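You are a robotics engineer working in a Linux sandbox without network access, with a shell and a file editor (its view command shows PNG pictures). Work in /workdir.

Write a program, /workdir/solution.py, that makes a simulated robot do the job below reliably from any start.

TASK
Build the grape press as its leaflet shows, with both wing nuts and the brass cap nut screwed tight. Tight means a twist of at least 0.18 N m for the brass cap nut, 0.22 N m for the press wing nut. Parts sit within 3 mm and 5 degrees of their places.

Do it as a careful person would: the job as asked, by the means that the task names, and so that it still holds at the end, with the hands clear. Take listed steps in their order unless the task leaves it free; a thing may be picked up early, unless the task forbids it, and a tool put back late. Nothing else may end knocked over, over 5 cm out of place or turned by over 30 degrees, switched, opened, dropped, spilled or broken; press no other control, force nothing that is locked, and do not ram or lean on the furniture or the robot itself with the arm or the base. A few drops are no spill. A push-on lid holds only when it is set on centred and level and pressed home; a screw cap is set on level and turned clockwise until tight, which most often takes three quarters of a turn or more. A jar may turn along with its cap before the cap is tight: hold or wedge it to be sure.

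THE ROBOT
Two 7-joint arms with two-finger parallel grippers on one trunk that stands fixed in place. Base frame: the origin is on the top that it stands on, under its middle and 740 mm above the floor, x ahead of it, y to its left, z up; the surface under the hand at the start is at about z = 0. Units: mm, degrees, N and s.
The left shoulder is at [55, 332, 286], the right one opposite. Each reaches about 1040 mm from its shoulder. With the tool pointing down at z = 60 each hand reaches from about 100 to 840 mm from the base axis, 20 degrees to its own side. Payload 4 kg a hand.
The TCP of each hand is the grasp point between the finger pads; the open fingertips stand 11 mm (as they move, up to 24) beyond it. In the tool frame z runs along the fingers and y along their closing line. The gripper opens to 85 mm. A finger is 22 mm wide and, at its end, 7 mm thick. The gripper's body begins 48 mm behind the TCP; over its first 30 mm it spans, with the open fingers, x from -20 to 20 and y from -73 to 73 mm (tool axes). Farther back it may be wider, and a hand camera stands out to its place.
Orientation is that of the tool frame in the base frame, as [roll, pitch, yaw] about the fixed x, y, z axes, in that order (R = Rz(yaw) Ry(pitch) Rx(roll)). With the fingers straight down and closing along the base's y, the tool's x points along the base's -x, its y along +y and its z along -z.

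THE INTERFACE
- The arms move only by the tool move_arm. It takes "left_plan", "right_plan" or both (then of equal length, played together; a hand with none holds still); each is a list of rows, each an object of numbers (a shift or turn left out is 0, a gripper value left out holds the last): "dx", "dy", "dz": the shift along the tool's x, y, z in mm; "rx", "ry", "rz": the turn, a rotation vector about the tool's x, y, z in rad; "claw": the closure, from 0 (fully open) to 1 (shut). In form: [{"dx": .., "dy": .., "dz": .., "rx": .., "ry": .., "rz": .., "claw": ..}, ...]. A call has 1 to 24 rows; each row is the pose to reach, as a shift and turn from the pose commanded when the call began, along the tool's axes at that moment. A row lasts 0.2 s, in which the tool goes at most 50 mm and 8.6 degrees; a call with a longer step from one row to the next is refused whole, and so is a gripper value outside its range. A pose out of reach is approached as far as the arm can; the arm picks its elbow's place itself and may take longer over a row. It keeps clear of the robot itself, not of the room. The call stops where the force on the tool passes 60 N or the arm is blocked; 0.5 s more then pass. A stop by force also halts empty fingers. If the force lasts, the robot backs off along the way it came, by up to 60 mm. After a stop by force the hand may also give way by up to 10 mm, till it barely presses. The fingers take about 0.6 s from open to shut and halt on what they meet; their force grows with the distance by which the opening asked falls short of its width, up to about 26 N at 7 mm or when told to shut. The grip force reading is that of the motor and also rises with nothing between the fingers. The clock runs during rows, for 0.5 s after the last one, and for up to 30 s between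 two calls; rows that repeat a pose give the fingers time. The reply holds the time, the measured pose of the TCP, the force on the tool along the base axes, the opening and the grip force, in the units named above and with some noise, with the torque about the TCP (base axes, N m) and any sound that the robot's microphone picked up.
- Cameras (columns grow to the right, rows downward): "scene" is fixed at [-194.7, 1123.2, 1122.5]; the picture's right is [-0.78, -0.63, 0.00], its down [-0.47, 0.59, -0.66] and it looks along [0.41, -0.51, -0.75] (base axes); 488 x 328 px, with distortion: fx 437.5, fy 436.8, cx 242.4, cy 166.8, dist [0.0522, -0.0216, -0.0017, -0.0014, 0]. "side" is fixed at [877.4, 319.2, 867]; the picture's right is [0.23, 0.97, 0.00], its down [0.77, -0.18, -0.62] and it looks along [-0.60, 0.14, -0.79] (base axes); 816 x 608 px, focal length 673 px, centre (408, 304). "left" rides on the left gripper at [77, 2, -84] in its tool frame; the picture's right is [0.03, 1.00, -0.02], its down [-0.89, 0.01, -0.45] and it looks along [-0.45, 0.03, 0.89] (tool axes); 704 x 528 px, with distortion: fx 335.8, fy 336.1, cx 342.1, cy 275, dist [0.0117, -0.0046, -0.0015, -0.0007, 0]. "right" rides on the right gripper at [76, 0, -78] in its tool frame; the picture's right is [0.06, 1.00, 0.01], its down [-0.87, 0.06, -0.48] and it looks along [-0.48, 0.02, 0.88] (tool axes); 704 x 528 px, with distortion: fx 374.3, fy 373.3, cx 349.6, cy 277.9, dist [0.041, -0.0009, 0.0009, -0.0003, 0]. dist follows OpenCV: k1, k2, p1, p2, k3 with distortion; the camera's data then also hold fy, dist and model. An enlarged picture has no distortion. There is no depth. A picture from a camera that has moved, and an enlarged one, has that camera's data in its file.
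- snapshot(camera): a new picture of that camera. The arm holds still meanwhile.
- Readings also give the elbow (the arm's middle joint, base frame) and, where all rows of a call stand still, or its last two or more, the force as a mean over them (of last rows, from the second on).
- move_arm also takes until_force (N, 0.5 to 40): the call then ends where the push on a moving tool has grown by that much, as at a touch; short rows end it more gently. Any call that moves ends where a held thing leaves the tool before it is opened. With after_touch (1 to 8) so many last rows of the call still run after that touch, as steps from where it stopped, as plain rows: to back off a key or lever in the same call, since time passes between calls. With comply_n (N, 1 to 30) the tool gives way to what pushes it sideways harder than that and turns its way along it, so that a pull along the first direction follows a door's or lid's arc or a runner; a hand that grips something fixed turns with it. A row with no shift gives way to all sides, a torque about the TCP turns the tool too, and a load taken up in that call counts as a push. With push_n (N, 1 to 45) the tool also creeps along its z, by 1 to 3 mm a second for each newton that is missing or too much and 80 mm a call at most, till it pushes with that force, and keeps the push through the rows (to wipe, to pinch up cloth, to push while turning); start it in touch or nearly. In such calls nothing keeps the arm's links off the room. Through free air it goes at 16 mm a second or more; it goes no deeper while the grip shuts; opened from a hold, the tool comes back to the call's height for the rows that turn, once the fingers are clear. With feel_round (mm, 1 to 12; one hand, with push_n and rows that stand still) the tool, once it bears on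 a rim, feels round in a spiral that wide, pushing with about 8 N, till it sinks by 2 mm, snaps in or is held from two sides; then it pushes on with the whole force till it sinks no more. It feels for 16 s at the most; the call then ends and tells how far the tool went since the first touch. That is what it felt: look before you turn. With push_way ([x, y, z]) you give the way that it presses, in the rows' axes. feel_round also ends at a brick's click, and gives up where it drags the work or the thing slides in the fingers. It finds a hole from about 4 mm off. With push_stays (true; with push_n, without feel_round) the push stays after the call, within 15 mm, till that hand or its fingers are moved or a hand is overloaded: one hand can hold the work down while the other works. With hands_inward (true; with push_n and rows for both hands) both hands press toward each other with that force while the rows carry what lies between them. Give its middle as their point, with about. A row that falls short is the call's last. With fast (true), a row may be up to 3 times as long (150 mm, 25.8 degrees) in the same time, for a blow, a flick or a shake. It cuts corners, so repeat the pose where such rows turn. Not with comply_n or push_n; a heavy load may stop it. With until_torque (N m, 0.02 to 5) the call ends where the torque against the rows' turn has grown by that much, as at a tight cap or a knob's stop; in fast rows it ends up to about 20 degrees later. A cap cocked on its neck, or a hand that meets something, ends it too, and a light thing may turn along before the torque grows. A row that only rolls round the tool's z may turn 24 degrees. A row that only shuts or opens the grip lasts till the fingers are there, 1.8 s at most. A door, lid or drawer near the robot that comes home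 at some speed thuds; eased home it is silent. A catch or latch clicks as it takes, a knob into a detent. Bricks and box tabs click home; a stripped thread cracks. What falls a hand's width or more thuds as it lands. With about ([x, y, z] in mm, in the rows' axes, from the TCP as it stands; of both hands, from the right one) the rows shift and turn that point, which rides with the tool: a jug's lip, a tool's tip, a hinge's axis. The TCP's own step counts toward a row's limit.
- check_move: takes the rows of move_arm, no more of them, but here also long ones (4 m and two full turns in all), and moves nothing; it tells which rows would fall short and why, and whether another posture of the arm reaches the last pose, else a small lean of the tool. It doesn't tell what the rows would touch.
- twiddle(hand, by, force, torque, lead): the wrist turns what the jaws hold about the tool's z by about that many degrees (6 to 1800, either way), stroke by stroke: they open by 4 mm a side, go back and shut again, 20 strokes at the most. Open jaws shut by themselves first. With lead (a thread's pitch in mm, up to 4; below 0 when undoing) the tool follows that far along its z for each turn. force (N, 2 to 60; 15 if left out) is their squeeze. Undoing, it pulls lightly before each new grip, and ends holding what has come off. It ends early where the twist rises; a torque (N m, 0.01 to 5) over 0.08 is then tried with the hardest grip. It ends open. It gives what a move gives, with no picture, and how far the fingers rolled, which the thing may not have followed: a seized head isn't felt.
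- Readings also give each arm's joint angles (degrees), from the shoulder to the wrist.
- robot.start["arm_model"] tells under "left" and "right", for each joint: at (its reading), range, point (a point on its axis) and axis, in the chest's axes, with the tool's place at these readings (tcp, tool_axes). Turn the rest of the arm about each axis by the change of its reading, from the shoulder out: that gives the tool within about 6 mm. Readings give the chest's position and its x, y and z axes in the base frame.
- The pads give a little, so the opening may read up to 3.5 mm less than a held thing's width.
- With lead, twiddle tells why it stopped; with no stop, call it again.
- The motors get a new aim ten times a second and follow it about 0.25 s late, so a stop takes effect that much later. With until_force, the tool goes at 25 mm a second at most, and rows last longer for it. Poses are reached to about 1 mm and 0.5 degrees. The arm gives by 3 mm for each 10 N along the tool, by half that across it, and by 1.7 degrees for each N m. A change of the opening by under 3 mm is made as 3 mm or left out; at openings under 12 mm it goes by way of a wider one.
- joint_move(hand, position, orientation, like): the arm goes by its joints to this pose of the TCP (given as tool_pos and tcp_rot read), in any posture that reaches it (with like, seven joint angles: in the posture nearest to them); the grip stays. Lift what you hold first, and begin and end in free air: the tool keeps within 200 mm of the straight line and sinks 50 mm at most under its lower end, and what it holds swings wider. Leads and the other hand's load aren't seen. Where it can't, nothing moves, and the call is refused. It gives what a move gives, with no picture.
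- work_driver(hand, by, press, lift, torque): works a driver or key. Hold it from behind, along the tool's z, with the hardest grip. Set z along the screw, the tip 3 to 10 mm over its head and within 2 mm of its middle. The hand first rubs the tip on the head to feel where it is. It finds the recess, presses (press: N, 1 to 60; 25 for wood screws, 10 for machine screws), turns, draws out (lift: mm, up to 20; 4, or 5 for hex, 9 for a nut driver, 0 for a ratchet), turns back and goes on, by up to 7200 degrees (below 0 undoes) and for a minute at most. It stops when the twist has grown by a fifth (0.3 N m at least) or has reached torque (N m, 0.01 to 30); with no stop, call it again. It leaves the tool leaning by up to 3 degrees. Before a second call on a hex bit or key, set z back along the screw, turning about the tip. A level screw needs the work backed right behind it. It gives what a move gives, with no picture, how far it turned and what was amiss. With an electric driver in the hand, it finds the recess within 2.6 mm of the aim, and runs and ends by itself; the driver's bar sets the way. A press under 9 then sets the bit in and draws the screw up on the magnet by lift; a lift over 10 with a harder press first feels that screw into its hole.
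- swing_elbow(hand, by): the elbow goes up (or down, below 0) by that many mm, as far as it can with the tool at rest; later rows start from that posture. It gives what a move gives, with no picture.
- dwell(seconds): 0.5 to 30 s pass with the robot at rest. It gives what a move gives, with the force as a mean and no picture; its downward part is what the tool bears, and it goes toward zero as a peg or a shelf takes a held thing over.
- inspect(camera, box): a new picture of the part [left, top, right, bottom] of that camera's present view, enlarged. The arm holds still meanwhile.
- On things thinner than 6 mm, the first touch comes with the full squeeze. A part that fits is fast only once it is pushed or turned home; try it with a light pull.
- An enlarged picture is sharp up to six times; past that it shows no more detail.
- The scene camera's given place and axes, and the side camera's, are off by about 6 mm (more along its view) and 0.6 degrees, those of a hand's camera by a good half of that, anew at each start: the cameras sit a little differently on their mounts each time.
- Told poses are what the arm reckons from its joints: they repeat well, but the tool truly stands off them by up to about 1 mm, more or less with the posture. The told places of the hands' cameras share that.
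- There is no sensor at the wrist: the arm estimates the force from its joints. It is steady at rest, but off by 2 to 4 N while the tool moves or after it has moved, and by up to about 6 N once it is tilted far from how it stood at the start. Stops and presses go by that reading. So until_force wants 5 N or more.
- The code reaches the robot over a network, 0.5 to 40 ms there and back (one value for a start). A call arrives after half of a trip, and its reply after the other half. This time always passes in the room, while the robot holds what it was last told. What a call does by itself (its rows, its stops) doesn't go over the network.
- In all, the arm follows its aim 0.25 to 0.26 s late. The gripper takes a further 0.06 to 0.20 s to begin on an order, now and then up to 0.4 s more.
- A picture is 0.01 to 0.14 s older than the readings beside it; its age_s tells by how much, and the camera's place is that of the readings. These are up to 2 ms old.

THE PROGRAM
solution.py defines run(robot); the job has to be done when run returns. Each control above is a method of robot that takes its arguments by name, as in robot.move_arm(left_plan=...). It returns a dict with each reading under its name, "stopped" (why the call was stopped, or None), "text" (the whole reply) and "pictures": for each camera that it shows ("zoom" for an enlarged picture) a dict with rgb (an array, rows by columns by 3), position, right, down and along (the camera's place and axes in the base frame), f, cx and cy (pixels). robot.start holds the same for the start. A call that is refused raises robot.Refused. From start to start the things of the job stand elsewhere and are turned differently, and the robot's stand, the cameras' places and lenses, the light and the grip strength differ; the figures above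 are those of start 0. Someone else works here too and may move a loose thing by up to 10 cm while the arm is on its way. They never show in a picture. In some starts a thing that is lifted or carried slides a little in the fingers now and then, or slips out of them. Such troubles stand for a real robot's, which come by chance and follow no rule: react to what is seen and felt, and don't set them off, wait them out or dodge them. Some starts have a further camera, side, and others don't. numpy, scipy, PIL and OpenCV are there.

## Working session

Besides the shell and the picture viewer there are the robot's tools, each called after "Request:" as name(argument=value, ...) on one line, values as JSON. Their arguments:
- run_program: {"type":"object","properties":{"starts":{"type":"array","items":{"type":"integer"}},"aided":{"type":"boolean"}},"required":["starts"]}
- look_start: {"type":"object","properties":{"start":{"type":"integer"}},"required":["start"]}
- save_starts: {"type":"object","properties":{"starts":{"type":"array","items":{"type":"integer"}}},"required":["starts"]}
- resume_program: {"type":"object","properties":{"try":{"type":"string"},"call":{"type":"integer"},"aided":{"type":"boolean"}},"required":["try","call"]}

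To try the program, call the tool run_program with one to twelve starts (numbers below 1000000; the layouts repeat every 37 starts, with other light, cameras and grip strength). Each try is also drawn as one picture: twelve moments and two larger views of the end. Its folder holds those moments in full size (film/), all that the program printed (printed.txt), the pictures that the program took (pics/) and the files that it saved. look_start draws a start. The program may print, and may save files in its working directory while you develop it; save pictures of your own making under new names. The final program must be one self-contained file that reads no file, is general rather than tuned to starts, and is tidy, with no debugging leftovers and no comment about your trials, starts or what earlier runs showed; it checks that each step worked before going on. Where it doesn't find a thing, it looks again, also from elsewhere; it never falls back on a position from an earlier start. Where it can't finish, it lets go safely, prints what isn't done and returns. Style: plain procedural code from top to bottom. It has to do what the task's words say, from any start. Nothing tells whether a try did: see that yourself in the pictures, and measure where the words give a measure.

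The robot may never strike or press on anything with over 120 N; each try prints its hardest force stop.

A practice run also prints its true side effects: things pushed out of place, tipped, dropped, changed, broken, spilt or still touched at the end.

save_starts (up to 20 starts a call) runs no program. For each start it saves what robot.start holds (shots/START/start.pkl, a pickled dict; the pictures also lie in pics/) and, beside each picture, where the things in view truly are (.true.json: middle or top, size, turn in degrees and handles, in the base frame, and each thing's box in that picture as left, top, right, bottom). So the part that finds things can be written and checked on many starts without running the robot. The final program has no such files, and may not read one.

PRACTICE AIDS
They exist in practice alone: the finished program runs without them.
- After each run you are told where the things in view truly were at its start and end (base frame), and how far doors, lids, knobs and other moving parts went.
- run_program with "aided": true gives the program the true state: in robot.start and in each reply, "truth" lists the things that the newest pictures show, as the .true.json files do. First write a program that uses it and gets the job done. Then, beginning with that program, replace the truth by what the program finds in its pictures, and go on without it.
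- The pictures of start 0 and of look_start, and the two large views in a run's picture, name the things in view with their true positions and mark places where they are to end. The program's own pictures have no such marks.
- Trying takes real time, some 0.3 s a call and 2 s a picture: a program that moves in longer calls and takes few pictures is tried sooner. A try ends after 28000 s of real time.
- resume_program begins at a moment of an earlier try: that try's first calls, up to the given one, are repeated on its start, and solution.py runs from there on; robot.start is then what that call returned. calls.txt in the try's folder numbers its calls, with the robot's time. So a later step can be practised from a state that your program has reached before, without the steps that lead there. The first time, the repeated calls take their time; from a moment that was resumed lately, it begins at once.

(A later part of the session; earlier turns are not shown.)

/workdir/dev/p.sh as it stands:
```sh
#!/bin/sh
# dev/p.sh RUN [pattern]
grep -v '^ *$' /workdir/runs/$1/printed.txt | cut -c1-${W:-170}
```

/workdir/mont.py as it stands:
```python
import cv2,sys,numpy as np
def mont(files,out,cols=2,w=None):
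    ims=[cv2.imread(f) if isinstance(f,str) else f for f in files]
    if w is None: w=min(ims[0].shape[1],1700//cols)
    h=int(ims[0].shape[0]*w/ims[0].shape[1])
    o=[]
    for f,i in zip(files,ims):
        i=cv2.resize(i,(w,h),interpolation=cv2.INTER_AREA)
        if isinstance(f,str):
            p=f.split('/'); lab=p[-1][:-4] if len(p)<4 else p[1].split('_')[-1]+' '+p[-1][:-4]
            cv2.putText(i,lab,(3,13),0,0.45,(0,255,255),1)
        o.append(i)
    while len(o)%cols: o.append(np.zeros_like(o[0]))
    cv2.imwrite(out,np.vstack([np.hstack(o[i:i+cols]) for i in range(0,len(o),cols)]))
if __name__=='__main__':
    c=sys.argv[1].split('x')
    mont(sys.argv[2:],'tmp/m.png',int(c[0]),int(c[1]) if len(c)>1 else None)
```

```bash
cd /workdir && cat src/g_plan.py
```

```text
# ---------------------------------------------------------------- choosing grips

HOVER = 85
UNFIT = 1000
TILTS = (0, -10, 10, -20, 20, -32, 32, -40, 40, -48, 48, -56)


@functools.cache
def cloud(name):
    """Points all over a part, for keeping clear of it."""
    points = np.vstack([outline(SHAPES[name], np.array(eye))[0] for eye in ((1e4, 0, 0), (0, 1e4, 0))])
    return points[np.unique((points / 4).round(), axis=0, return_index=True)[1]]


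def obstacles(job, but=None):
    leaflet = [(0.55 * z - 5, y, z) for z in range(0, 310, 12) for y in range(-228, 229, 12)]
    return np.vstack([COLUMNS.points, apply(job.leaflet, leaflet)]
                     + [apply(sized(job, thing.pose), cloud(thing.name)) for thing in job.things if thing is not but])


def clearance(tool, width, points):
    """The distance from the gripper to the nearest of the points that stand higher than its fingertips."""
    lowest = apply(tool, [(x, 0, fingertip(width)) for x in (-11, 11)])[:, 2].min()
    local = apply(inv(tool), points[points[:, 2] > lowest])
    local = local[(abs(local[:, :2]) < (125, 95)).all(1)]
    return min((local @ solid.planes[:, :3].T + solid.planes[:, 3]).max(1).min(initial=20) for solid in fingers(width).solids + WRIST_SOLIDS)


def is_hemmed_in(hand, tool, width):
    """Whether the arm would meet the other arm or the mast at a tool pose, or the gripper would on its way up."""
    shoulder, other = SHOULDER[hand][:2], SHOULDER[hand][:2] * (1, -1)
    arm = np.linspace(shoulder, apply(tool, (0, 0, -WRIST_TO_TCP))[:2], 30)
    if norm(arm - other, axis=1).min() < 115 or norm(arm - (-110, 0), axis=1).min() < 110:
        return True
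    points = COLUMNS.points[(norm(COLUMNS.points[:, :2] - tool[:2, 3], axis=1) < 250)
                            & ((norm(COLUMNS.points[:, :2] - shoulder, axis=1) > 100) | (COLUMNS.points[:, 2] < 400))]
    polar = to_polar(hand, tool)
    return len(points) > 0 and any(clearance(from_polar(hand, raised(hand, polar, height)), width, points) < 0
                                   for height in np.linspace(150, TRAVEL_HEIGHT, 4))


def awkwardness(job, hand, tool, width, points, rise):
    """The cost of working at a tool pose, from which the hand must be able to back off and to rise."""
    lean = lean_of(tool @ DOWN)
    if lean > 59 or apply(tool, CAMERA_CORNER)[2] < job.base.pose[2, 3] + 3:
        return UNFIT
    poses = [tool, tool @ shift(z=-HOVER), shift(z=rise) @ tool]
    if any(leeway(hand, pose, 172) < 0 for pose in poses):
        return UNFIT
    if lean > 35 and norm(points - apply(tool, (0, 0, -WRIST_TO_TCP)), axis=1).min() < 110:
        return UNFIT
    points = points[norm(points[:, :2] - tool[:2, 3], axis=1) < 130 + 2 * lean + points[:, 2]]
    gap = min(clearance(pose, width, points) for pose in poses + [tool @ shift(z=-HOVER / 2)])
    if gap < 1 or is_hemmed_in(hand, poses[1], width):
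        return UNFIT
    crowding = 20 - clearance(tool, width, np.vstack([job.clutter + (0, 0, z) for z in (20, 45)]))
    failures = sum(other == hand and norm((pose - tool)[:3] / (0.4, 0.4, 0.2, 30)) < 1.5 for other, pose in job.failed)
    strain = max(0, *(15 - leeway(hand, pose) for pose in poses))
    return (lean / 15) ** 2 + (strain / 10) ** 2 + 20 / gap - 1 + crowding * (1 + (lean / 22) ** 2) / 15 + 8 * failures


def grasps(job, name, pose):
    """All the ways to take a part that has this pose, with the tool's pose in the part's frame before and after the grip.

    A fallen part is taken with a level closing line, and the pads square it up."""
    floor = max(apply(sized(job, pose), SHAPES[name].points)[:, 2].min(), job.base.pose[2, 3])
    for place, yaw in [(place, yaw) for place in PARTS[name].grips for yaw in place.yaws]:
        centre, width, room = place.centre * job.size, place.width * job.size, place.room * job.size
        frame, slant = shift(*centre) @ turn(z=yaw), 0
        if is_fallen(pose):
            x, y, z, height = (pose @ frame)[2]
            frame, slant, room = frame @ turn(y=np.degrees(np.arctan2(x, z))), np.degrees(np.arctan2(y, np.hypot(x, z))), height - floor - 0.5
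        for tilt in TILTS if abs(slant) < 30 else ():
            inset = min(room / (np.cos(np.radians(tilt)) + abs(np.sin(np.radians(tilt)))), 13)
            corner = max(0, 11 - inset) * np.clip(tilt / 25, -1, 1)
            reach = turn(y=tilt) @ DOWN @ shift(-corner, 0, inset - fingertip(width))
            yield Record(before=frame @ turn(x=-slant) @ reach, tool=frame @ reach, tilt=tilt, slant=slant, centre=centre,
                         width=width, open=round(width + 14))


def is_started(part, goal):
    """Whether a part that fastens has begun to go onto its seat, so that it must not be lifted."""
    return (part.name == "hoop" or "nut" in part.name) and is_near(part.pose, goal, 16, 360)


def best_plan(job, part, source, goals, seat=None):
    """The least awkward hand and grasp that take a part from a pose to one of the goals.

    On its seat a nut needs room to turn. A tilt that brings the camera low spoils the view."""
    points, screwed = obstacles(job, but=part), seat is not None and "nut" in part.name

    def cost_at(hand, tool, width, rise):
        key = id(part), hand, (tool.round(2) + 0).tobytes(), width, rise
        if key not in job.costs:
            job.costs[key] = awkwardness(job, hand, tool, width, points, rise)
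        return job.costs[key]

    best = Record(cost=UNFIT, part=part)
    for grasp, hand in itertools.product(sorted(grasps(job, part.name, source), key=lambda grasp: abs(grasp.tilt)), SIDE):
        if screwed and (grasp.tilt or grasp.width > 35) or (grasp.tilt / 15) ** 2 > best.cost:
            continue
        taking = (cost_at(hand, source @ grasp.before, grasp.open, 40) + 0.3 * (hand != job.hand) + abs(grasp.slant) / 10
                  + max(0, grasp.tilt - 20) * (0.3 if seat is None else 1))
        for goal in goals:
            if taking < best.cost:
                cost = taking + max(cost_at(hand, goal @ turn(z=-angle) @ grasp.tool, grasp.open, PARTS[part.name].hover)
                                    for angle in range(0, 201 if screwed else 1, 40))
                if cost < best.cost:
                    best = Record(cost=cost, part=part, hand=hand, grasp=grasp, source=source, goal=goal, seat=seat)
    return best


def cheapest(plans):
    return min(plans, key=lambda plan: plan.cost)


def free_spots(job, part, goal):
    """Spots to set a part down between the hand that is nearest to it and the hand that is nearest to its goal."""
    points = np.vstack([obstacles(job, but=part), job.clutter])
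    among = ConvexHull([thing.pose[:2, 3] for thing in job.things] + [job.leaflet[:2, 3]] + [SHOULDER[hand][:2] for hand in SIDE]).equations
    shoulders = [min(SHOULDER.values(), key=lambda shoulder: norm(shoulder[:2] - pose[:2, 3])) for pose in (part.pose, goal)]

    def cost(spot):
        room = norm(points[:, :2] - spot[:2], axis=1).min() - PARTS[part.name].radius
        stretch = max(abs(norm(shoulder[:2] - spot[:2]) - 480) for shoulder in shoulders)
        return UNFIT if room < 15 or (among @ (*spot[:2], 1)).max() > 0 else (stretch / 130) ** 4 + 60 / room

    spots = []
    for spot in sorted(spots_round(job.base.pose[:3, 3], 500, 25), key=cost):
        if len(spots) < 10 and cost(spot) < UNFIT and all(norm(spot - other) > 85 for other in spots):
            spots.append(spot)
    return spots


def righting_plan(job, part, goal):
    """How to stand a fallen part up again, or else to lay it where that can be done. A squat part tips the last bit by itself."""
    def places(pose):
        pose = resting(job, part.name, np.zeros(3), pose)
        return [shift(*spot) @ turn(z=yaw) @ pose for spot in spots for yaw in ANY_YAW]

    def righting(pose):
        return best_plan(job, part, pose, places(turn(*swing(pose[:3, 2], (0, 0, 1)) * (1 if stave else 0.74)) @ pose))

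    spots, stave = free_spots(job, part, goal), part.name == "stave"
    sources = [part.pose] + [placed_on(job, part.pose, shift(z=100) @ turn(x=180))] * stave
    best = cheapest(map(righting, sources))
    if best.cost < 55:
        return best
    relay = cheapest(best_plan(job, part, source, [place for place in places(source) if righting(place).cost < 45]) for source in sources)
    return relay if relay.cost + 45 < best.cost else best


def plan_for(job, name, seat):
    """How to bring a loose part to a seat, or to a better place on its way there if that is too awkward."""
    def likenesses(pose, free):
        return [pose @ turn(z=yaw) for yaw in (ANY_YAW if free or not PARTS[name].period else (0, 180))]

    def urgency(part):
        return min([apart(part.pose, other.pose) for other in loose if other is not part] + [apart(part.pose, job.base.pose) - 90, 35])

    goal, job.costs = placed_on(job, job.base.pose, seat), {}
    goals, loose = likenesses(goal, "nut" in name), [thing for thing in named(job, name) if thing.seat is None]
    for part in loose:
        if is_fallen(part.pose) and (plan := righting_plan(job, part, goal)).cost < UNFIT:
            return plan
        if is_started(part, goal):
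            loose, goals = [part], [end for end in goals if "nut" in name or abs(yaw_of(inv(end) @ part.pose)) <= 90]
    plans = []
    for part in sorted(loose, key=urgency):
        plans.append(best_plan(job, part, part.pose, goals, seat))
        if plans[-1].cost < 7:
            break
    best = cheapest(plans)
    least = best.cost
    for part in sorted(loose, key=lambda part: part is not best.part):
        for spot in free_spots(job, part, goal)[:5] if least > 16 else []:
            for place in [shift(*spot) @ turn(z=yaw) for yaw in range(0, max(PARTS[name].period, 1), 45)]:
                onward = best_plan(job, part, place, goals, seat).cost + 8
                if onward < least:
                    relay = best_plan(job, part, part.pose, likenesses(place, False))
                    if relay.cost + onward < least:
                        best, least = relay, relay.cost + onward
    if least >= UNFIT:
        raise Stuck(f"the {name} is out of reach")
    return best
```

```bash
cd /workdir && cat src/h_run.py; cat dev/x_log.py dev/x_drop.py dev/mkres.py
```

```text
# ---------------------------------------------------------------- keeping track of the parts

ON_SEAT = (2, 2, 0.7, 1.5, 1.5, 3)
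AT_REST = (1.5, 1.5, 0.7, 0.3, 0.3, 2)


def close_look(job, hand, name, pose):
    return look(job, hand, middle_of(job, name, pose), max(60 if name == "stave" else 45, PARTS[name].radius + 20))


def sight(job, hand, part, spread=None):
    """A close look at a part; tells whether it was seen near its known pose, and corrects that."""
    facts, screens, fallen = PARTS[part.name], bodies(job, but=[part]), is_fallen(part.pose)
    picture, stave = close_look(job, hand, part.name, part.pose), part.name == "stave" and not fallen
    spread = np.array(spread or (IN_RACK if stave or fallen else ON_TABLE)) * (1, 1, 1, 1, 1, facts.period > 0 or fallen)
    found = locate(job, picture, part.name, part.pose, 6 if stave else 12, 90 if facts.lookalike else 12, spread, 2, screens)
    best = best_of(found + [fit_round(job, picture, part.name, guess, np.minimum(spread, (2, 2, 2, 2, 2, 8)), screens)
                            for guess in (leanings(part.pose) if stave else [part.pose])])
    if best.score < facts.sure or best.share < 0.4:
        return False
    part.pose = best.pose @ turn(z=180 * (abs(yaw_of(inv(part.pose) @ best.pose)) > 90))
    return True


def sight_held(job, plan):
    """Sinks a little and measures how the part sits in the fingers; it may have slid along the pads and swung between them.

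    Only the edges that keep their place in the picture while the hand sinks are the part's."""
    name, hand, screens = plan.part.name, plan.hand, bodies(job, but=[plan.part])
    before = close_look(job, hand, name, tool_pose(job, hand) @ plan.held)
    move(job, hand, shift(z=-30) @ tool_pose(job, hand), 15)
    picture = take_picture(job, hand, before.frame)
    picture.edges = np.where(before.edges[..., 2:] < picture.edges[..., 2:], before.edges, picture.edges)
    firm = 2 if name == "hoop" else 0.5
    twist = {"wing nut": 8, "hoop": 0.3}.get(name, 2 * (PARTS[name].period > 0))
    spread = (2, 2, 1, *((firm, 3) if abs(plan.grasp.tool[1, 1]) > 0.7 else (3, firm)), twist)
    best = fit_round(job, picture, name, picture.tool @ plan.held, spread, screens)
    if best.score < PARTS[name].sure + 0.2:
        pinch = shift(z=fingertip(plan.grasp.width) - 6)
        slides = [pinch @ shift(x, 0, z) @ turn(y=angle) @ inv(pinch) @ plan.held
                  for x, z, angle in itertools.product((-5, 0, 5), (0, 5, 10), range(-16, 17, 8))]
        for held in slides + [plan.held @ turn(z=twist * steps) for steps in (-3, -2, 2, 3)]:
            slid = fit(job, [picture], name, picture.tool @ held, spread, 2, screens)
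            if slid.score > best.score + 0.03:
                best = slid
    if best.score > 0.6 * PARTS[name].sure:
        plan.held = inv(picture.tool) @ best.pose
    return best.score > 0.6 * PARTS[name].sure


def sight_started(job, plan):
    """Measures, without backing off, how far a part has gone onto its seat; tells whether it was seen there."""
    name = plan.part.name
    picture = close_look(job, plan.hand, name, plan.goal)
    best = best_of(fit_round(job, picture, name, shift(z=z) @ plan.goal, (2, 2, 2, 2, 2, 0.3)) for z in (0, 5, 10))
    if best.score > PARTS[name].sure:
        plan.part.pose, plan.held = best.pose, inv(picture.tool) @ best.pose
    return best.score > PARTS[name].sure


def move_base(job, pose):
    """Notes the base's pose, and with it the poses of the parts that sit on it."""
    for thing in job.things:
        if thing.seat is not None:
            thing.pose = placed_on(job, pose, thing.seat)


def sight_seat(job, plan):
    """Measures the goal from where the hand is now, by the thing that takes the part; tells whether that was there."""
    facts, on_base = PARTS[plan.part.name], inv(job.base.pose) @ plan.goal
    host = min(named(job, facts.host), key=lambda thing: apart(thing.pose, plan.goal))
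    if plan.seat[2, 3] > 150:
        picture = look(job, plan.hand, plan.goal[:3, 3], facts.radius + 45)
    else:
        picture = look(job, plan.hand, apply(job.base.pose, (0, 0, 60)), 140)
    spread = (2, 2, 0.3, 0.02, 0.02, 0.5 * (host.name != "washer"))
    best = fit_round(job, picture, host.name, host.pose, spread, bodies(job, but=[host]))
    if best.score > PARTS[host.name].sure:
        move_base(job, best.pose @ inv(host.pose) @ job.base.pose)
        plan.goal = job.base.pose @ on_base
    return best.score > PARTS[host.name].sure or best.share < 0.15


def find_again(job, part):
    """Looks for a part that is not where it was, in ever wider circles."""
    centre = np.r_[middle_of(job, part.name, part.pose)[:2], job.base.pose[2, 3]]
    for spot in sorted(spots_round(centre, 540, 180), key=lambda spot: norm(spot - centre)):
        for sighting in search(job, part, spot):
            part.pose = sighting.pose @ turn(z=180 * (abs(yaw_of(inv(part.pose) @ sighting.pose)) > 90))
            move_base(job, job.base.pose)
            return
    raise Stuck(f"the {part.name} is lost")


# ---------------------------------------------------------------- handling parts

def holds(job, plan):
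    return max(plan.grasp.width - 4, 2) < opening(job, plan.hand) < plan.grasp.width + 3


def take(job, plan):
    """Grips the part, if it still lies where it was planned for."""
    hand, part, grasp = plan.hand, plan.part, plan.grasp
    part.pose = plan.source
    if visit(job, hand, part.pose @ grasp.before @ shift(z=-HOVER)):
        set_opening(job, hand, 85)
        if not sight(job, hand, part):
            find_again(job, part)
        if not is_near(plan.source, part.pose, 6, 8):
            return False
        tool = part.pose @ grasp.before
        set_opening(job, hand, grasp.open)
        if move(job, hand, tool @ shift(z=-35)) and move(job, hand, tool, 5, until_force=12):
            picture = close_look(job, hand, part.name, part.pose)
            best = fit_round(job, picture, part.name, part.pose, AT_REST, bodies(job, but=[part]))
            if best.score > 0.6 * PARTS[part.name].sure:
                pinched = apply(inv(picture.tool) @ best.pose, grasp.centre) * (1, 0, 1)
                plan.source, plan.held = best.pose, shift(*pinched - apply(inv(grasp.tool), grasp.centre)) @ inv(grasp.tool)
                set_opening(job, hand, 0)
                if holds(job, plan):
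                    return True
                set_opening(job, hand, grasp.open)
        move(job, hand, tool @ shift(z=-HOVER))
    job.failed.append((hand, part.pose @ grasp.before))
    return False


def lower(job, plan, goal, lead):
    """Lowers the held part till it bears on something, eases off, and tells how far it stays above the goal."""
    hand, tool, here = plan.hand, goal @ inv(plan.held), tool_pose(job, plan.hand)
    above = shift(z=(here - tool)[2, 3]) @ tool
    if not follow(job, hand, paced(line(here, above), 15) + paced(line(above, shift(z=lead + 5) @ tool), 15)):
        return UNFIT
    if move(job, hand, shift(z=-1.5) @ tool, 3, until_force=12):
        here = tool_pose(job, hand)
        follow(job, hand, [shift(z=(here - tool)[2, 3] + 1.5) @ here])
    return (tool_pose(job, hand) - tool)[2, 3]


def insert(job, plan):
    """Carries the held part to the press and tells whether it got onto its seat, or is ready to be fastened there."""
    hand, name = plan.hand, plan.part.name
    lead = PARTS[name].lead * job.size
    for go, aside in zip((travel, move, move, move, move), ((0, 0), (0, 1.5), (0, -1.5), (1.5, 0), (-1.5, 0))):
        if not (holds(job, plan) and go(job, hand, shift(z=PARTS[name].hover) @ plan.goal @ inv(plan.held))):
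            break
        plan.part.pose = tool_pose(job, hand) @ plan.held
        if not sight_seat(job, plan):
            find_again(job, job.base)
            return False
        if not (holds(job, plan) and sight_held(job, plan)):
            break
        if name == "hoop" or lower(job, plan, plan.goal @ shift(*aside), lead) < (lead + 3 if "nut" in name else 7):
            return holds(job, plan)
    if holds(job, plan):
        job.failed.append((hand, plan.goal @ plan.grasp.tool))
    return False


def set_down(job, plan, place):
    """Carries the held part to a place on the table or in the rack, and tells whether it rests there."""
    plan.seat, plan.goal = None, place
    hover = shift(z=PARTS[plan.part.name].hover) @ place @ inv(plan.held)
    if not ((visit(job, plan.hand, hover) or is_near(tool_pose(job, plan.hand), hover, 40, 10)) and holds(job, plan)):
        return False
    if plan.part.name == "stave":
        sight_held(job, plan)
    return lower(job, plan, place, 22) < 12


def carry(job, plan):
    """Lifts the held part and tells whether it got onto the press; else it is set down on its way there, or put back."""
    inserted, places = False, [plan.source] if plan.seat is not None else [plan.goal, plan.source]
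    try:
        move(job, plan.hand, shift(z=40) @ tool_pose(job, plan.hand), 12)
        inserted = plan.seat is not None and insert(job, plan)
    finally:
        for place in places:
            if inserted or not holds(job, plan) or set_down(job, plan, place):
                break
    return inserted


def let_go(job, plan):
    """Opens the fingers and backs off; tells whether the part was left upright at its goal or its source, and notes its pose."""
    hand, part = plan.hand, plan.part
    part.pose = tool_pose(job, hand) @ plan.held
    places = [place for place in (plan.goal, plan.source) if apart(part.pose, place) < 20 and not is_fallen(place)]
    if places and not is_started(part, plan.goal):
        part.pose = places[0] @ turn(z=yaw_of(inv(places[0]) @ part.pose))
    set_opening(job, hand, max(plan.grasp.open, opening(job, hand)))
    if tool_pose(job, hand)[2, 3] < TRAVEL_HEIGHT - HOVER:
        move(job, hand, tool_pose(job, hand) @ shift(z=-HOVER), 25)
    return len(places) > 0


def press_hoop(job, plan):
    """Presses the hoop onto the staves and centres it. Held by one lug, it has to be leaned to its far side and stirred."""
    hand, lug, rows = plan.hand, shift(*plan.grasp.centre), np.arange(1, 97)
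    leans = np.interp(rows, (6, 30, 84, 94), (0, 5, 5, 0)) * np.sign(plan.grasp.centre[1])
    stirs = np.interp(rows, (6, 18, 76, 86), (0, 3, 3, 0)) * np.exp(1j * np.pi * rows / 6)
    for depth in (13.5, 15, 17, 19):
        height = min((tool_pose(job, hand) @ plan.held - plan.goal)[2, 3], 18)
        move(job, hand, shift(z=height) @ plan.goal @ inv(plan.held), 15)
        heights = np.interp(rows, (0, 6, 40, 84, 94), (height, height / 2, -depth, -depth, -1))
        follow(job, hand, [plan.goal @ shift(stir.real, stir.imag, z) @ lug @ turn(x=lean) @ inv(lug) @ inv(plan.held)
                           for z, lean, stir in zip(heights, leans, stirs)], until_force=30)
        if not sight_started(job, plan):
            break
        height = (plan.part.pose - plan.goal)[2, 3]
        if height < 1.5 and lean_of(plan.part.pose) < 2:
            if holds(job, plan):
                move(job, hand, shift(z=height) @ plan.goal @ inv(plan.held), 1)
            return True
        if not holds(job, plan):
            break
    return False


def screw_wing_nut(job, plan):
    """Turns the held wing nut down by half turns. It is tight when the torque rises with its wings against the pads."""
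    hand, held = plan.hand, plan.held
    held = turn(z=-wrap(yaw_of(held), 180)) @ shift(*-held[:3, 3]) @ held
    held[:3, 3] = plan.held[:3, 3]
    first = nut = tool_pose(job, hand) @ held
    begin, stops = wrap(yaw_of(inv(nut) @ plan.goal) - 105) + 105, 0
    for _ in range(26):
        angles = np.linspace(0, np.clip(225 - begin, 10, 180), 25)[1:]
        rows = [{"rz": float(np.radians(angle)), "dz": float(STUD_PITCH * angle / 360)} for angle in angles]
        pushing = {"push_n": 6} if nut[2, 3] > first[2, 3] - 1 else {}
        ran = send(job, hand, rows, about=held[:3, 3].tolist(), until_torque=0.6, **pushing)
        set_opening(job, hand, 62)
        picture = look(job, hand, nut[:3, 3], 45)
        unslipped = picture.tool @ held
        best = best_of(fit(job, [picture], "wing nut", unslipped @ turn(z=lag), (2, 2, 2, 1, 1, 8), 1.5) for lag in range(-24, 57, 8))
        if best.score < PARTS["wing nut"].sure:
            return False
        nut, plan.held = best.pose, inv(picture.tool) @ best.pose
        stops = stops + 1 if not ran and yaw_of(inv(unslipped) @ nut) > 24 else 0
        if stops == 2:
            return True
        start = shift(*first[:2, 3], nut[2, 3]) @ turn(z=yaw_of(plan.goal))
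        now, begin = wrap(yaw_of(inv(unslipped) @ start) - 105) + 105, wrap(yaw_of(inv(nut) @ start) - 75, 180) + 75
        way_back = [start @ turn(z=-angle) @ inv(held) for angle in np.linspace(now, begin, 12)]
        follow(job, hand, way_back, fast=True)
        follow(job, hand, way_back[-1:])
        set_opening(job, hand, 0)
    return False


def screw_cap_nut(job, plan):
    """Turns the held cap nut down till it has twice borne the torque. The fingertips are kept off the handle."""
    lowest, stops = shift(z=4) @ plan.goal @ inv(plan.held), 0
    for _ in range(10):
        job.reading = job.robot.twiddle(hand=plan.hand, by=680, force=20, torque=0.35, lead=SPINDLE_PITCH)
        borne = re.search(r"torque asked|at about ([\d.]+) N m", job.reading["stopped"] or "")
        stops += bool(borne) and float(borne[1] or 0.35) > 0.2
        if stops == 2:
            return sight_started(job, plan)
        here = tool_pose(job, plan.hand)
        move(job, plan.hand, shift(z=max(0, (lowest - here)[2, 3])) @ here)
    return False


def is_seated(plan):
    """Whether the part is at its goal. A nut is judged by its height, as tightening it may shift the whole press."""
    part, middle = plan.part, shift(*SHAPES[plan.part.name].points.mean(0))
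    if "nut" in part.name:
        return is_started(part, plan.goal) and abs((part.pose - plan.goal)[2, 3]) < 3
    return is_near(part.pose @ middle, plan.goal @ middle, 3, 5)


def mount(job, name, seat):
    """Puts a part on its seat, and tries again till it is seen to sit there."""
    fasten = {"hoop": press_hoop, "wing nut": screw_wing_nut, "cap nut": screw_cap_nut}.get(name)
    for _ in range(16):
        plan = plan_for(job, name, seat)
        if not take(job, plan):
            continue
        part = plan.part
        try:
            inserted = plan.seat is not None and is_started(part, plan.goal) or carry(job, plan)
            fast = not fasten or inserted and fasten(job, plan)
        finally:
            known = let_go(job, plan)
        if not (known and sight(job, plan.hand, part, ON_SEAT if inserted else None)):
            find_again(job, part)
        elif inserted and not is_seated(plan):
            sight_seat(job, plan)
        if plan.seat is not None and fast and is_seated(plan):
            part.seat = seat @ turn(z=yaw_of(inv(job.base.pose @ seat) @ part.pose))
            move_base(job, job.base.pose)
            return
    raise Stuck(f"the {name} could not be fitted")


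# ---------------------------------------------------------------- the job

def new_job(robot):
    job = Record(robot=robot, reading=robot.start, cameras={}, size=1.0, things=[], views_used=[], failed=[],
                 base=Record(name="base", pose=None, seat=np.eye(4)))
    for hand in SIDE:
        shot = robot.start["pictures"][hand]
        told = inv(tool_pose(job, hand)) @ camera_pose(shot)
        job.cameras[hand] = Record(told=told, mount=told, focal=shot["f"], centre=np.array([shot["cx"], shot["cy"]]),
                                   frame=np.array(shot["rgb"].shape[1::-1]))
    job.hand = min(SIDE, key=lambda hand: tool_pose(job, hand)[1, 3] * SIDE[hand])
    return job


def steps(job):
    """The parts and their seats in the leaflet's order. The slots that are hardest to get at are filled first."""
    def stretch(seat):
        return abs(min(apart(placed_on(job, job.base.pose, seat), shift(*shoulder)) for shoulder in SHOULDER.values()) - 480)

    slots = [turn(z=36 * slot) @ shift(SLOT_RADIUS, 0, FLOOR) @ turn(z=90) for slot in range(10)]
    return ([("strainer", shift(z=FLOOR))]
            + [("stave", slot) for slot in slots[::5] + sorted(slots[1:5] + slots[6:], key=stretch, reverse=True)]
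            + [("hoop", shift(z=117)), ("crossbar", shift(z=116))]
            + [("washer", shift(side * POST, 0, 176)) for side in (1, -1)]
            + [("wing nut", shift(side * POST, 0, 184)) for side in (1, -1)]
            + [("handle", shift(z=194)), ("cap nut", shift(z=208))])


def run(robot):
    job = new_job(robot)
    try:
        for _ in range(3):
            find_base(job)
            if calibrate(job):
                break
        else:
            raise Stuck("the base could not be measured")
        survey(job)
        find_staves(job)
        for name, seat in steps(job):
            mount(job, name, seat)
    except (Stuck, robot.Refused) as reason:
        loose = [thing.name for thing in job.things if thing.seat is None and "rack" not in thing.name]
        print(f"Not done, as {reason}. Still to be fitted:", ", ".join(loose) or "all parts")
    for hand in sorted(SIDE, key=lambda hand: hand != job.hand):
        with contextlib.suppress(robot.Refused):
            park(job, hand)

# ======== dev logging
import time as _t, pickle as _pk
np.set_printoptions(suppress=True,linewidth=200,precision=2)
_L=Record(n=0,pics=[],fits=[],t0=_t.time(),job=None,depth=0,calls=0)
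def _ps(T): return '(%.1f %.1f %.1f y%.1f l%.1f)'%(*T[:3,3],yaw_of(T),lean_of(T) if T[2,2]>-.3 else 180-lean_of(T))
def _wrap(name,after=None,before=None):
    if name not in globals(): return
    f=globals()[name]
    def g(*a,**k):
        if before: before(*a,**k)
        r=f(*a,**k)
        if after: after(r,*a,**k)
        return r
    globals()[name]=g
def _pic(p,job,hand,frame):
    p.n=_L.n;_L.n+=1;_L.pics.append(dict(hand=hand,tool=p.tool,pose=p.pose,w=opening(job,hand),size=job.size,things=[(t.name,t.pose.copy()) for t in job.things]))
_wrap('take_picture',_pic)
_wrap('fit',lambda r,job,p,name,guess,spread,*a,**k:_L.fits.append((p[0].n,name,guess,r.pose,r.score,r.share,job.size,spread)))
def _send(r,job,hand,rows,**k):
    if not r or 'out of reach' in job.reading['text']: print('   !send c%d t%.1f'%(_L.calls,job.reading['time_s']),hand,len(rows),*k,(job.reading['stopped'] or '').split(';')[0][11:90].replace(' (%s hand)'%hand,'').replace('the force on the tool changed by as much as was asked','touch').replace('the torque grew by the amount asked','torque'),*[l.split('can:')[1] for l in job.reading['text'].split('\n') if 'out of reach' in l],_ps(tool_pose(job,hand)),np.round(job.reading[hand+'_joint angles']).astype(int) if 'out of reach' in job.reading['text'] else '')
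_wrap('send',_send)
def _st(job): return '[t%.0f w%.0f p%d]'%(job.reading['time_s'],_t.time()-_L.t0,_L.n)
_wrap('new_job',lambda r,*a:setattr(_L,'job',r))
_wrap('find_base',lambda r,job:print(_st(job),'base',_ps(job.base.pose),job.size))
_wrap('least_squares',lambda r,*a,**k:print('  calib n',len(r.fun)//6-2,'rms',np.sqrt((r.fun[:-12].reshape(-1,6)**2).mean(0)),r.x))
_wrap('calibrate',lambda r,job:print(_st(job),'calibrated',r,_ps(job.base.pose),'%.4f'%job.size))
_wrap('survey',lambda r,job:print(_st(job),'survey','leaflet',_ps(job.leaflet),*[t.name+_ps(t.pose) for t in job.things]))
_wrap('find_staves',lambda r,job:print(_st(job),'staves',*[_ps(t.pose) for t in job.things if t.name=='stave']))
def _tk(job,plan): print(_st(job),'TAKE',plan.part.name,_ps(plan.source),plan.hand,'cost %.1f w %.0f'%(plan.cost,plan.grasp.width),'tilt',plan.grasp.tilt,_ps(plan.source@plan.grasp.before),'->',_ps(plan.goal@plan.grasp.tool))
_wrap('take',lambda r,job,plan:print('   took t%.1f'%job.reading['time_s'],r,'w %.1f'%(opening(job,plan.hand)-plan.grasp.width),job.reading[plan.hand+'_gripper_force'],job.reading[plan.hand+'_force']),_tk)
def _best(name): return max([f for f in _L.fits if f[0]==_L.n-1 and f[1]==name],key=lambda f:f[4])
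def _d(A,B): E=inv(A)@B;return '%s %s'%(E[:3,3].round(1),turn_of(E).round(1))
_wrap('sight',lambda r,job,hand,part,*a:print('   sight p%d'%(_L.n-1),r,'%.2f sh %.2f'%_best(part.name)[4:6],_d(_L.was,_best(part.name)[3])),lambda job,hand,part,*a:setattr(_L,'was',part.pose))
_wrap('sight_held',lambda r,job,plan:print('   held p%d %.2f sh %.2f'%(_L.n-1,*_best(plan.part.name)[4:6]),_d(_L.was,plan.held),'w %.1f'%(opening(job,plan.hand)-plan.grasp.width)),lambda job,plan:setattr(_L,'was',plan.held))
_wrap('sight_seat',lambda r,job,plan:print('   base p%d %.2f sh %.2f'%(_L.n-1,*_best(_L.fits[-1][1])[4:6]),_d(_L.was,job.base.pose)),lambda job,plan:setattr(_L,'was',job.base.pose))
_wrap('find_again',lambda r,job,part:print(_st(job),'  found again',part.name,_ps(part.pose)))
_wrap('search',lambda r,job,part,spot:print(_st(job),'  NOTE search',spot.round(),*['%.2f sh %.2f %s L%.0f'%(s.score,s.share,_ps(s.pose),lean_of(s.pose)) for s in r[:3]]))
_L.snaps=[];_L.moves=[];_L.sounds=[]
def _dump(j): return {k:v for k,v in vars(j).items() if k not in('robot','reading')}
def _snap(job,name,*a): print('#%d call %d %s'%(len(_L.snaps),_L.calls,name));_L.snaps.append((_L.calls,_pk.dumps(_dump(job))))
_wrap('mount',None,_snap)
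def _ph(r,job,plan):
    for n in range(_L.n0,_L.n):
        b=max([f for f in _L.fits if f[0]==n],key=lambda f:f[4]);print('   %spressed p%d %.2f'%('NOTE '*(n>_L.n0 or not r),n,b[4]),_d(plan.goal,b[3]),'w %.1f'%_L.pics[n]['w'])
_wrap('press_hoop',_ph,lambda job,plan:setattr(_L,'n0',_L.n))
_wrap('fit_round',lambda r,job,p,name,guess,spread,*a:spread is AT_REST and print('   guide p%d %.2f sh %.2f'%(p.n,r.score,r.share),_d(guess,r.pose)))
_wrap('screw_cap_nut',lambda r,job,plan:print('   tight',r,job.reading['stopped']))
def _sw(r,job,plan):
    o=[]
    for n in range(_L.n0,_L.n):
        F=[f for f in _L.fits if f[0]==n];b=max(F,key=lambda f:f[4]);o.append('%.1f/%d/%d'%((b[3][2,3]-job.base.pose[2,3])/job.size-184,yaw_of(inv(F[3][2])@b[3]),b[4]*100))
    print('   tight',r,*o)
_wrap('screw_wing_nut',_sw,lambda job,plan:setattr(_L,'n0',_L.n))
_wrap('lower',lambda r,job,plan,goal,lead:print('   short %.1f'%r,(tool_pose(job,plan.hand)-goal@inv(plan.held))[:2,3].round(1)))
def _sr(r,job,hand):
    if abs(_L.q[2])>=65: print('   straighten',hand,_ps(tool_pose(job,hand)),np.round(_L.q).astype(int),np.round(job.reading[hand+'_joint angles']).astype(int),job.reading['stopped'],'%.1fs'%(job.reading['time_s']-_L.tq))
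_wrap('straighten',_sr,lambda job,hand:(setattr(_L,'q',job.reading[hand+'_joint angles']),setattr(_L,'tq',job.reading['time_s'])))
_wrap('follow',lambda r,job,hand,poses,**k:_L.moves.append((hand,len(poses),k,r,_L.from_,poses[-1],tool_pose(job,hand),job.reading[hand+'_force'],_L.n)),lambda job,hand,poses,**k:setattr(_L,'from_',tool_pose(job,hand)))
class _R:
    def __init__(s,r): s.r=r;s.start=r.start;s.Refused=r.Refused
    def __getattr__(s,n):
        f=getattr(s.r,n)
        def g(**k):
            _L.calls+=1
            try: o=f(**k)
            except s.Refused as e: print('   refused',n,e);raise
            for l in o['text'].split('\n'):
                if 'sound' in l or 'thud' in l or 'crack' in l or 'microph' in l: print('   ~call',_L.calls,l)
            return o
        return g
_run=run
def run(robot):
    try: _run(_R(robot))
    except Exception:
        import traceback;print('CRASH',traceback.format_exc()[-900:])
    finally:
        j=_L.job
        _pk.dump(dict(pics=_L.pics,fits=_L.fits,job=_dump(j),snaps=_L.snaps,moves=_L.moves,calls=_L.calls),open('log.pkl','wb'))
        print(_st(j),'END');print(' '*3000)
def run(robot):
    job=_state(robot);job.hand='left'
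    k=sum(t.seat is not None for t in job.things)-1
    name,seat=steps(job)[k]
    part=min([t for t in named(job,name) if t.seat is None],key=lambda t:apart(t.pose,tool_pose(job,'left')))
    set_opening(job,'left',85)
    find_again(job,part)
    mount(job,name,seat)
"""python3 dev/mkres.py RUN STEP|end script.py : builds solution.py that resumes with the job state of that run"""
import sys,base64,subprocess,zlib
exec(open('/workdir/dev/lib.py').read())
L=pickle.load(open(glob.glob(f'/workdir/runs/{sys.argv[1]}')[0]+'/log.pkl','rb'))
if sys.argv[2]=='end': J=pickle.dumps(L['job']);print('calls',L.get('calls'))
else:
    c,J=L['snaps'][int(sys.argv[2])];print('resume at call',c)
open('/workdir/tmp/x_res.py','w').write(f'''
import base64 as _b,zlib as _z,pickle as _pk
_STEP={sys.argv[2]!r}
def _state(robot):
    job=Record(**_pk.loads(_z.decompress(_b.b64decode({base64.b64encode(zlib.compress(J))!r}))))
    job.robot=robot;job.reading=robot.start
    if 'left_tool_pos' not in job.reading: job.reading=robot.dwell(seconds=0.5)
    _L.job=job
    return job
'''+open(sys.argv[3]).read())
subprocess.run(['/workdir/mk.sh','tmp/x_res.py','dev/x_log.py'])
```

```bash
cd /workdir && ls runs | tail -8 && cat dev/lib.py dev/ed.py dev/odd.py dev/smoke.sh && W=220 dev/p.sh 045_start16 | head -70
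```

```text
041_start28
041_start29
041_start30
042_start30
043_start30
044_start16
045_start16
046_start15
import sys,glob,json,pickle,time;sys.path.insert(0,"/workdir")
for f_ in sorted(glob.glob('/workdir/src/*.py')): exec(compile(open(f_).read(),f_,'exec'))
from mont import mont
np.set_printoptions(suppress=True,linewidth=200,precision=2)
def load(f):
    p=json.load(open(f[:-4]+'.json'));p['rgb']=cv2.imread(f)[...,::-1].copy()
    image=cv2.GaussianBlur(np.log(np.float32(p['rgb'])+20),(0,0),0.8);F=edge_field(image)
    return Record(pose=camera_pose(p),focal=p['f'],centre=np.array([p['cx'],p['cy']]),rgb=p['rgb'],image=image,edges=np.dstack([F.real,F.imag,abs(F)]),grain=4*np.median(abs(F))+2e-5,file=f)
def truth(S):
    pts={}
    for f in glob.glob(f'/workdir/shots/{S%37}/pics/*.true.json'):
        t=json.load(open(f));t=t if isinstance(t,list) else t.get('things',t)
        for o in t: pts[(o['name'],tuple(o['centre']))]=o
    return list(pts.values())
def draw(job,pic,name,pose,im=None,col=(0,255,0),k=1,screens=()):
    if im is None: im=cv2.resize(pic.rgb[...,::-1].copy(),None,fx=k,fy=k)
    T=sized(job,pose);eye=pic.pose[:3,3];P=apply(T,outline(SHAPES[name],apply(inv(T),eye))[0]);P=P[~hidden_by([(SHAPES[name],T),*screens],P,eye)]
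    for u in project(pic,P): cv2.circle(im,tuple(np.round(((u+.5)*k-.5)*16).astype(int)),12,col,-1,cv2.LINE_AA,4)
    return im
def crop(pic,P,rad,size=120,im=None):
    u=project(pic,P);r=rad*pic.focal/norm(P-pic.pose[:3,3]);k=size/2/r
    return cv2.warpAffine(pic.rgb[...,::-1].copy() if im is None else im,np.array([[k,0,size/2-k*u[0]],[0,k,size/2-k*u[1]]]),(size,size))
def opened(run):
    run=glob.glob(f'/workdir/runs/{run}')[0];L=pickle.load(open(run+'/log.pkl','rb'));job=Record(**L['job']);F=sorted(glob.glob(run+'/pics/*zoom.png'),key=lambda f:int(f.split('/')[-1].split('_')[0]))
    F=F[len(F)-len(L['pics']):]
    def pic(n):
        p=load(F[n]);d=L['pics'][n];p.tool=d['tool'];p.hand=d['hand'];p.pose=d['tool']@job.cameras[p.hand].mount;p.pose0=d['pose'];p.fingers=(fingers(round(d['w'])),p.tool);p.n=n;p.things=d['things'];return p
    return job,L,pic
def ps(T): return '(%.1f %.1f %.1f y%.1f l%.1f)'%(*T[:3,3],yaw_of(T),lean_of(T) if T[2,2]>-.3 else 180-lean_of(T))
def sub(f,a,b,n=1):
    f='/workdir/'+f;s=open(f).read();assert s.count(a)>=1,('missing',a);assert n==0 or s.count(a)==n,('count',s.count(a),a);open(f,'w').write(s.replace(a,b))
def fn(f,name,new):
    """replace top-level function"""
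    import re
    f='/workdir/'+f;s=open(f).read();a=s.index('\ndef '+name+'(')+1;m=re.search(r'\n\n\n(?=\S)',s[a:]);b=a+m.start() if m else len(s.rstrip('\n'))
    s=s[:a]+new.strip('\n')+s[b:] if new.strip() else s[:a].rstrip('\n')+s[b:]
    open(f,'w').write(s)
"""python3 dev/odd.py RUNPREFIX : only the odd events of each try"""
import sys,glob,re
for d in sorted(glob.glob(f'/workdir/runs/{sys.argv[1]}'+('' if '_' in sys.argv[1] else '_*')),key=lambda d:int(re.search(r'start(\d+)',d)[1])):
    L=[l.rstrip() for l in open(d+'/printed.txt') if l.strip()]
    print('==',d.split('/')[-1],L[-1][:40]);step='';take=''
    for l in L:
        odd=False
        if l.startswith('#'): step=l;continue
        if 'TAKE' in l: take=l;continue
        if re.search(r'False|!send|~call|found again|Not done|CRASH|refused|Error|File "|NOTE',l) and not('nut' in step and re.search('touch|: torque',l)): odd=True
        m=re.match(r'   (held|base|sight|guide) p.*?\[(.*?)\] \[(.*?)\]',l)
        if m:
            a,b=[max(abs(float(x)) for x in g.split()) for g in (m[2],m[3])]
            odd|=a>{'held':3.5,'base':1.8,'sight':4.5,'guide':2.5}[m[1]] or b>4
            odd|=m[1]=='base' and float(l.split()[2])<.28
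        if odd: print(step.replace('call ','c'),'|',re.sub(' +',' ',l)[:170])
#!/bin/sh
cd /workdir; python3 dev/smoke.py "$@" 2>&1 | grep -v -e '^   sight' -e '^   held' -e '^   guide' -e '^   pressed' -e '^   base' -e '^   took.*True' -e '^   short' -e '^#' -e 'cost [0-4]\.' -e torque -e 'tight True' | cut -c1-200
   ~call 1 heard: thud
[t455 w49 p4]   NOTE search [440. 220. -10.]
[t504 w99 p8]   NOTE search [620. 220. -10.]
[t545 w146 p12]   NOTE search [260. 220. -10.] 0.30 sh 0.92 (112.1 377.1 21.7 y-1.8 l95.5) L96 0.30 sh 0.92 (101.2 283.1 -3.3 y179.4 l88.1) L88
[t545 w146 p12]   found again stave (112.1 377.1 21.7 y-1.8 l95.5)
#0 call 29 stave
[t545 w182 p12] TAKE stave (561.9 301.4 0.9 y42.1 l0.3) left cost 2.7 w 10 tilt 0 (562.4 301.2 95.1 y-137.9 l0.3) -> (423.8 52.6 113.4 y-37.1 l0.1)
   sight p12 True 0.71 sh 0.94 [ 1.  -1.6 -0.1] [-0.3 -0.4 -1.8]
   guide p13 0.71 sh 0.93 [-0.  -0.1 -1. ] [ 0.   0.1 -0. ]
   took t588.9 True w 0.0 41.0 [-0.4, -0.4, 1.5]
   base p14 0.54 sh 0.69 [-0.2 -0.1 -0. ] [-0.  -0.   0.1]
   held p16 0.66 sh 0.92 [-0.8 -0.2 -0.5] [ 0.1  0.8 -0.2] w 0.0
   !send c48 t603.5 left 18 until_force row 4: touch (430.8 45.8 165.6 y-37.1 l1.3) 
   short 51.6 [ 6.7 -5.9]
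   base p17 0.55 sh 0.67 [0.2 0.  0. ] [ 0. -0. -0.]
   held p19 0.20 sh 0.92 [-0.  0.  0.] [ 0.  0. -0.] w 0.0
   ~call 55 heard: thud
   !send c55 t612.0 left 16 row 15: the held thing left the tool (545.0 265.5 359.4 y-127.0 l0.1) 
[t630 w272 p24]   NOTE search [545. 265. -10.] 0.55 sh 1.00 (539.9 219.0 -11.5 y-2.3 l86.8) L87 0.55 sh 1.00 (536.3 122.6 -7.0 y177.7 l91.2) L91 0.44 sh 1.00 (538.0 131.6 16.5 y177.5 l80.2) L80
[t630 w272 p24]   found again stave (539.9 219.0 -11.5 y-2.3 l86.8)
[t630 w310 p24] TAKE stave (539.9 219.0 -11.5 y-2.3 l86.8) left cost 17.2 w 27 tilt -40 (536.4 129.1 15.7 y87.7 l40.0) -> (112.0 -168.8 81.5 y-4.2 l46.8)
   sight p24 True 0.48 sh 1.00 [-0.4  1.8 -2.3] [ 3.3 -0.   1. ]
   guide p25 0.53 sh 1.00 [-0.2 -0.2 -2.3] [-0.4 -0.1  0. ]
   took t672.6 True w 0.2 40.7 [-4.7, -1.0, 9.7]
   held p27 0.58 sh 0.95 [-0.2 -2.2  3.6] [-2.1 -0.2  0.3] w 0.2
   short 0.7 [ 0.6 -0. ]
   sight p28 False 0.07 sh 1.00 [ 0.8  6.8 -0.1] [ 0.1 -0.5  7.2]
[t740 w413 p33]   NOTE search [  90. -167.  -10.] 0.48 sh 1.00 (95.4 -168.4 -3.9 y85.4 l89.6) L90 0.47 sh 1.00 (191.7 -175.9 -4.2 y-94.7 l90.0) L90
[t740 w413 p33]   found again stave (95.4 -168.4 -3.9 y-94.6 l89.6)
[t740 w450 p33] TAKE stave (95.4 -168.4 -3.9 y-94.6 l89.6) left cost 18.6 w 27 tilt -48 (188.1 -175.8 14.8 y175.4 l48.0) -> (201.5 -4.1 83.3 y-138.5 l41.5)
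   sight p33 True 0.70 sh 1.00 [-0.3  0.6 -0.8] [-1.  -0.1  3.3]
   guide p34 0.64 sh 1.00 [-0.1 -0.1  0.3] [-0.3 -0.  -0. ]
   took t796.5 True w 0.4 40.4 [1.4, -2.3, 7.5]
   held p36 0.63 sh 1.00 [-2.  -0.1  0.7] [-0.4  1.5 -2.6] w 0.4
   short 0.6 [-0.1 -0.2]
   sight p37 True 0.71 sh 1.00 [-0.7  0.2  0.1] [-0.3  0.1  0.4]
[t816 w535 p38] TAKE stave (214.6 8.5 -9.8 y-48.1 l0.4) right cost 1.7 w 10 tilt 0 (215.2 8.7 84.4 y-48.1 l0.4) -> (423.9 52.5 113.4 y-37.1 l0.1)
   sight p38 True 0.70 sh 1.00 [-1.  -1.   0.2] [-0.3 -0.  -0. ]
   guide p39 0.69 sh 1.00 [ 0.2 -0.4  0.4] [ 0.  -0.3 -0.2]
   took t869.9 True w 0.0 40.7 [1.6, -0.8, 0.1]
   base p40 0.44 sh 0.67 [1.7 0.1 0.2] [ 0.  -0.   0.3]
   held p42 0.54 sh 0.81 [ 1.5 -0.3 -0. ] [-0.1 -0.9 -0.5] w 0.0
   !send c152 t881.4 right 10 until_force row 4: touch (426.4 55.7 142.5 y-36.7 l0.8) 
   short 28.4 [2.6 1.4]
   base p43 0.44 sh 0.70 [-0.1 -0.1  0.1] [ 0.  -0.  -0.1]
   held p45 0.21 sh 0.75 [0. 0. 0.] [ 0. -0. -0.] w 0.0
   held p47 0.18 sh 0.75 [0. 0. 0.] [ 0. -0. -0.] w 0.0
   short -0.8 [-0.8  0. ]
   sight p48 True 0.67 sh 1.00 [-0.4 -0.1  0.1] [0.5 0.2 0.3]
[t900 w640 p49] TAKE stave (212.7 8.3 -9.1 y-48.1 l0.1) right cost 1.4 w 10 tilt 0 (212.8 8.5 85.1 y-48.1 l0.1) -> (423.7 54.2 113.8 y143.1 l0.1)
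   sight p49 True 0.67 sh 1.00 [-0.1 -0.1  0.1] [ 0.1  0.2 -0.4]
   guide p50 0.72 sh 1.00 [-0.3 -0.5 -0.2] [-0.1 -0.2  0.3]
   took t941.5 True w 0.0 40.7 [0.3, -0.4, -0.4]
   straighten right (423.2 55.4 358.0 y143.1 l0.2) [ 20  48 -79  54  50 107  67] [49 31  5 55 -3 94 98] None 4.4s
   base p51 0.44 sh 0.72 [-1.1  1.  -0.4] [ 0.   0.  -0.2]
   held p53 0.47 sh 0.84 [-0.4  0.  -0.6] [ 0.1 -0.  -0.2] w 0.0
   !send c191 t963.3 right 10 until_force row 4: touch (423.4 56.2 141.4 y143.2 l0.8) 
   short 27.5 [2.  2.2]
   base p54 0.44 sh 0.74 [-0.  -0.1  0.1] [-0.  0.  0.]
   held p56 0.19 sh 0.98 [0. 0. 0.] [-0.  0.  0.] w 0.0
   held p58 0.18 sh 0.90 [0. 0. 0.] [-0.  0.  0.] w 0.0
   short -1.3 [-1.3 -0.2]
   sight p59 True 0.66 sh 1.00 [ 1.6 -0.6 -0.2] [0.3 0.1 0.2]
[t987 w750 p60] TAKE stave (212.5 6.5 -9.4 y-48.3 l0.2) right cost 6.3 w 10 tilt -20 (209.5 9.5 86.6 y-48.3 l20.0) -> (426.4 50.4 115.2 y142.9 l20.1)
   sight p60 True 0.68 sh 1.00 [-0.   2.2  0. ] [0.5 0.1 0.2]
   guide p61 0.52 sh 1.00 [-0.4 -1.6 -0.1] [-0.8  0.1 -0.6]
   took t1028.8 True w 0.0 40.9 [1.4, -0.3, -0.2]
   base p62 0.47 sh 0.59 [-0.3  0.5  0.2] [ 0.  0. -0.]
   held p64 0.50 sh 0.74 [ 3.4 -0.1 -3.2] [ 0.  -2.5 -0.3] w 0.0
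   !send c230 t1047.8 right 17 until_force row 5: touch (430.8 56.7 163.9 y144.0 l17.9) 
```

```bash
cd /workdir && cat dev/cr.py dev/v.py && python3 dev/cr.py 045_start16 380 424,52,50 110 0 1 2 3 14 17 40 43; tail -30 runs/045_start16/calls.txt | cut -c1-200 | head -5; sed -n 245,256p runs/045_start16/calls.txt | cut -c1-250
```

```text
"""python3 dev/cr.py RUN W x,y,z(base frame) radius picnos"""
exec(open('/workdir/dev/lib.py').read())
job,L,pic=opened(sys.argv[1]);W=int(sys.argv[2]);P=apply(sized(job,job.base.pose),eval(sys.argv[3]));ims=[]
for n in sys.argv[5:]:
    p=pic(int(n));p.rgb=np.uint8(np.clip((p.rgb/255)**.6*280,0,255));im=crop(p,P,float(sys.argv[4]),W);cv2.putText(im,n,(3,14),0,.5,(0,255,255),1);ims.append(im)
c=min(max(1,1330//W),len(ims));ims+=[ims[0]*0]*(-len(ims)%c)
cv2.imwrite('/workdir/tmp/m.png',np.vstack([np.hstack(ims[i:i+c]) for i in range(0,len(ims),c)]))
import sys
exec(open('/workdir/dev/lib.py').read())
run=glob.glob(f'/workdir/runs/{sys.argv[1]}')[0]
F=sorted(glob.glob(run+'/pics/*zoom.png'),key=lambda f:int(f.split('/')[-1].split('_')[0]))
try:
    L=pickle.load(open(run+'/log.pkl','rb'));F=F[len(F)-len(L['pics']):]
except Exception as e: print(e)
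import subprocess
subprocess.run(['python3','/workdir/mont.py',sys.argv[2]]+[F[int(i)] for i in sys.argv[3:]])
868 1966.1 s move_arm
869 1966.2 s inspect
870 1967.2 s move_arm
871 1968.6 s move_arm
872 1971.3 s move_arm
245 418.0 s inspect
246 420.1 s move_arm
247 421.1 s move_arm
248 423.1 s move_arm
249 423.1 s inspect
250 424.3 s move_arm
251 425.7 s move_arm
252 427.5 s move_arm
253 431.2 s move_arm
254 432.5 s move_arm
255 436.8 s move_arm
256 436.8 s inspect
```

```bash
cd /workdir && python3 dev/cr.py 045_start16 330 0,0,60 120 0 1 2 3 14 17 40 43; ls runs/045_start16 runs/045_start16/film
```

```text
runs/045_start16:
calls.txt
film
film.png
log.pkl
pics
printed.txt
solution.py

runs/045_start16/film:
00_427s.png
01_489s.png
02_612s.png
03_704s.png
04_816s.png
05_931s.png
06_1105s.png
07_1259s.png
08_1398s.png
09_1570s.png
10_1836s.png
11_2005s.png
```

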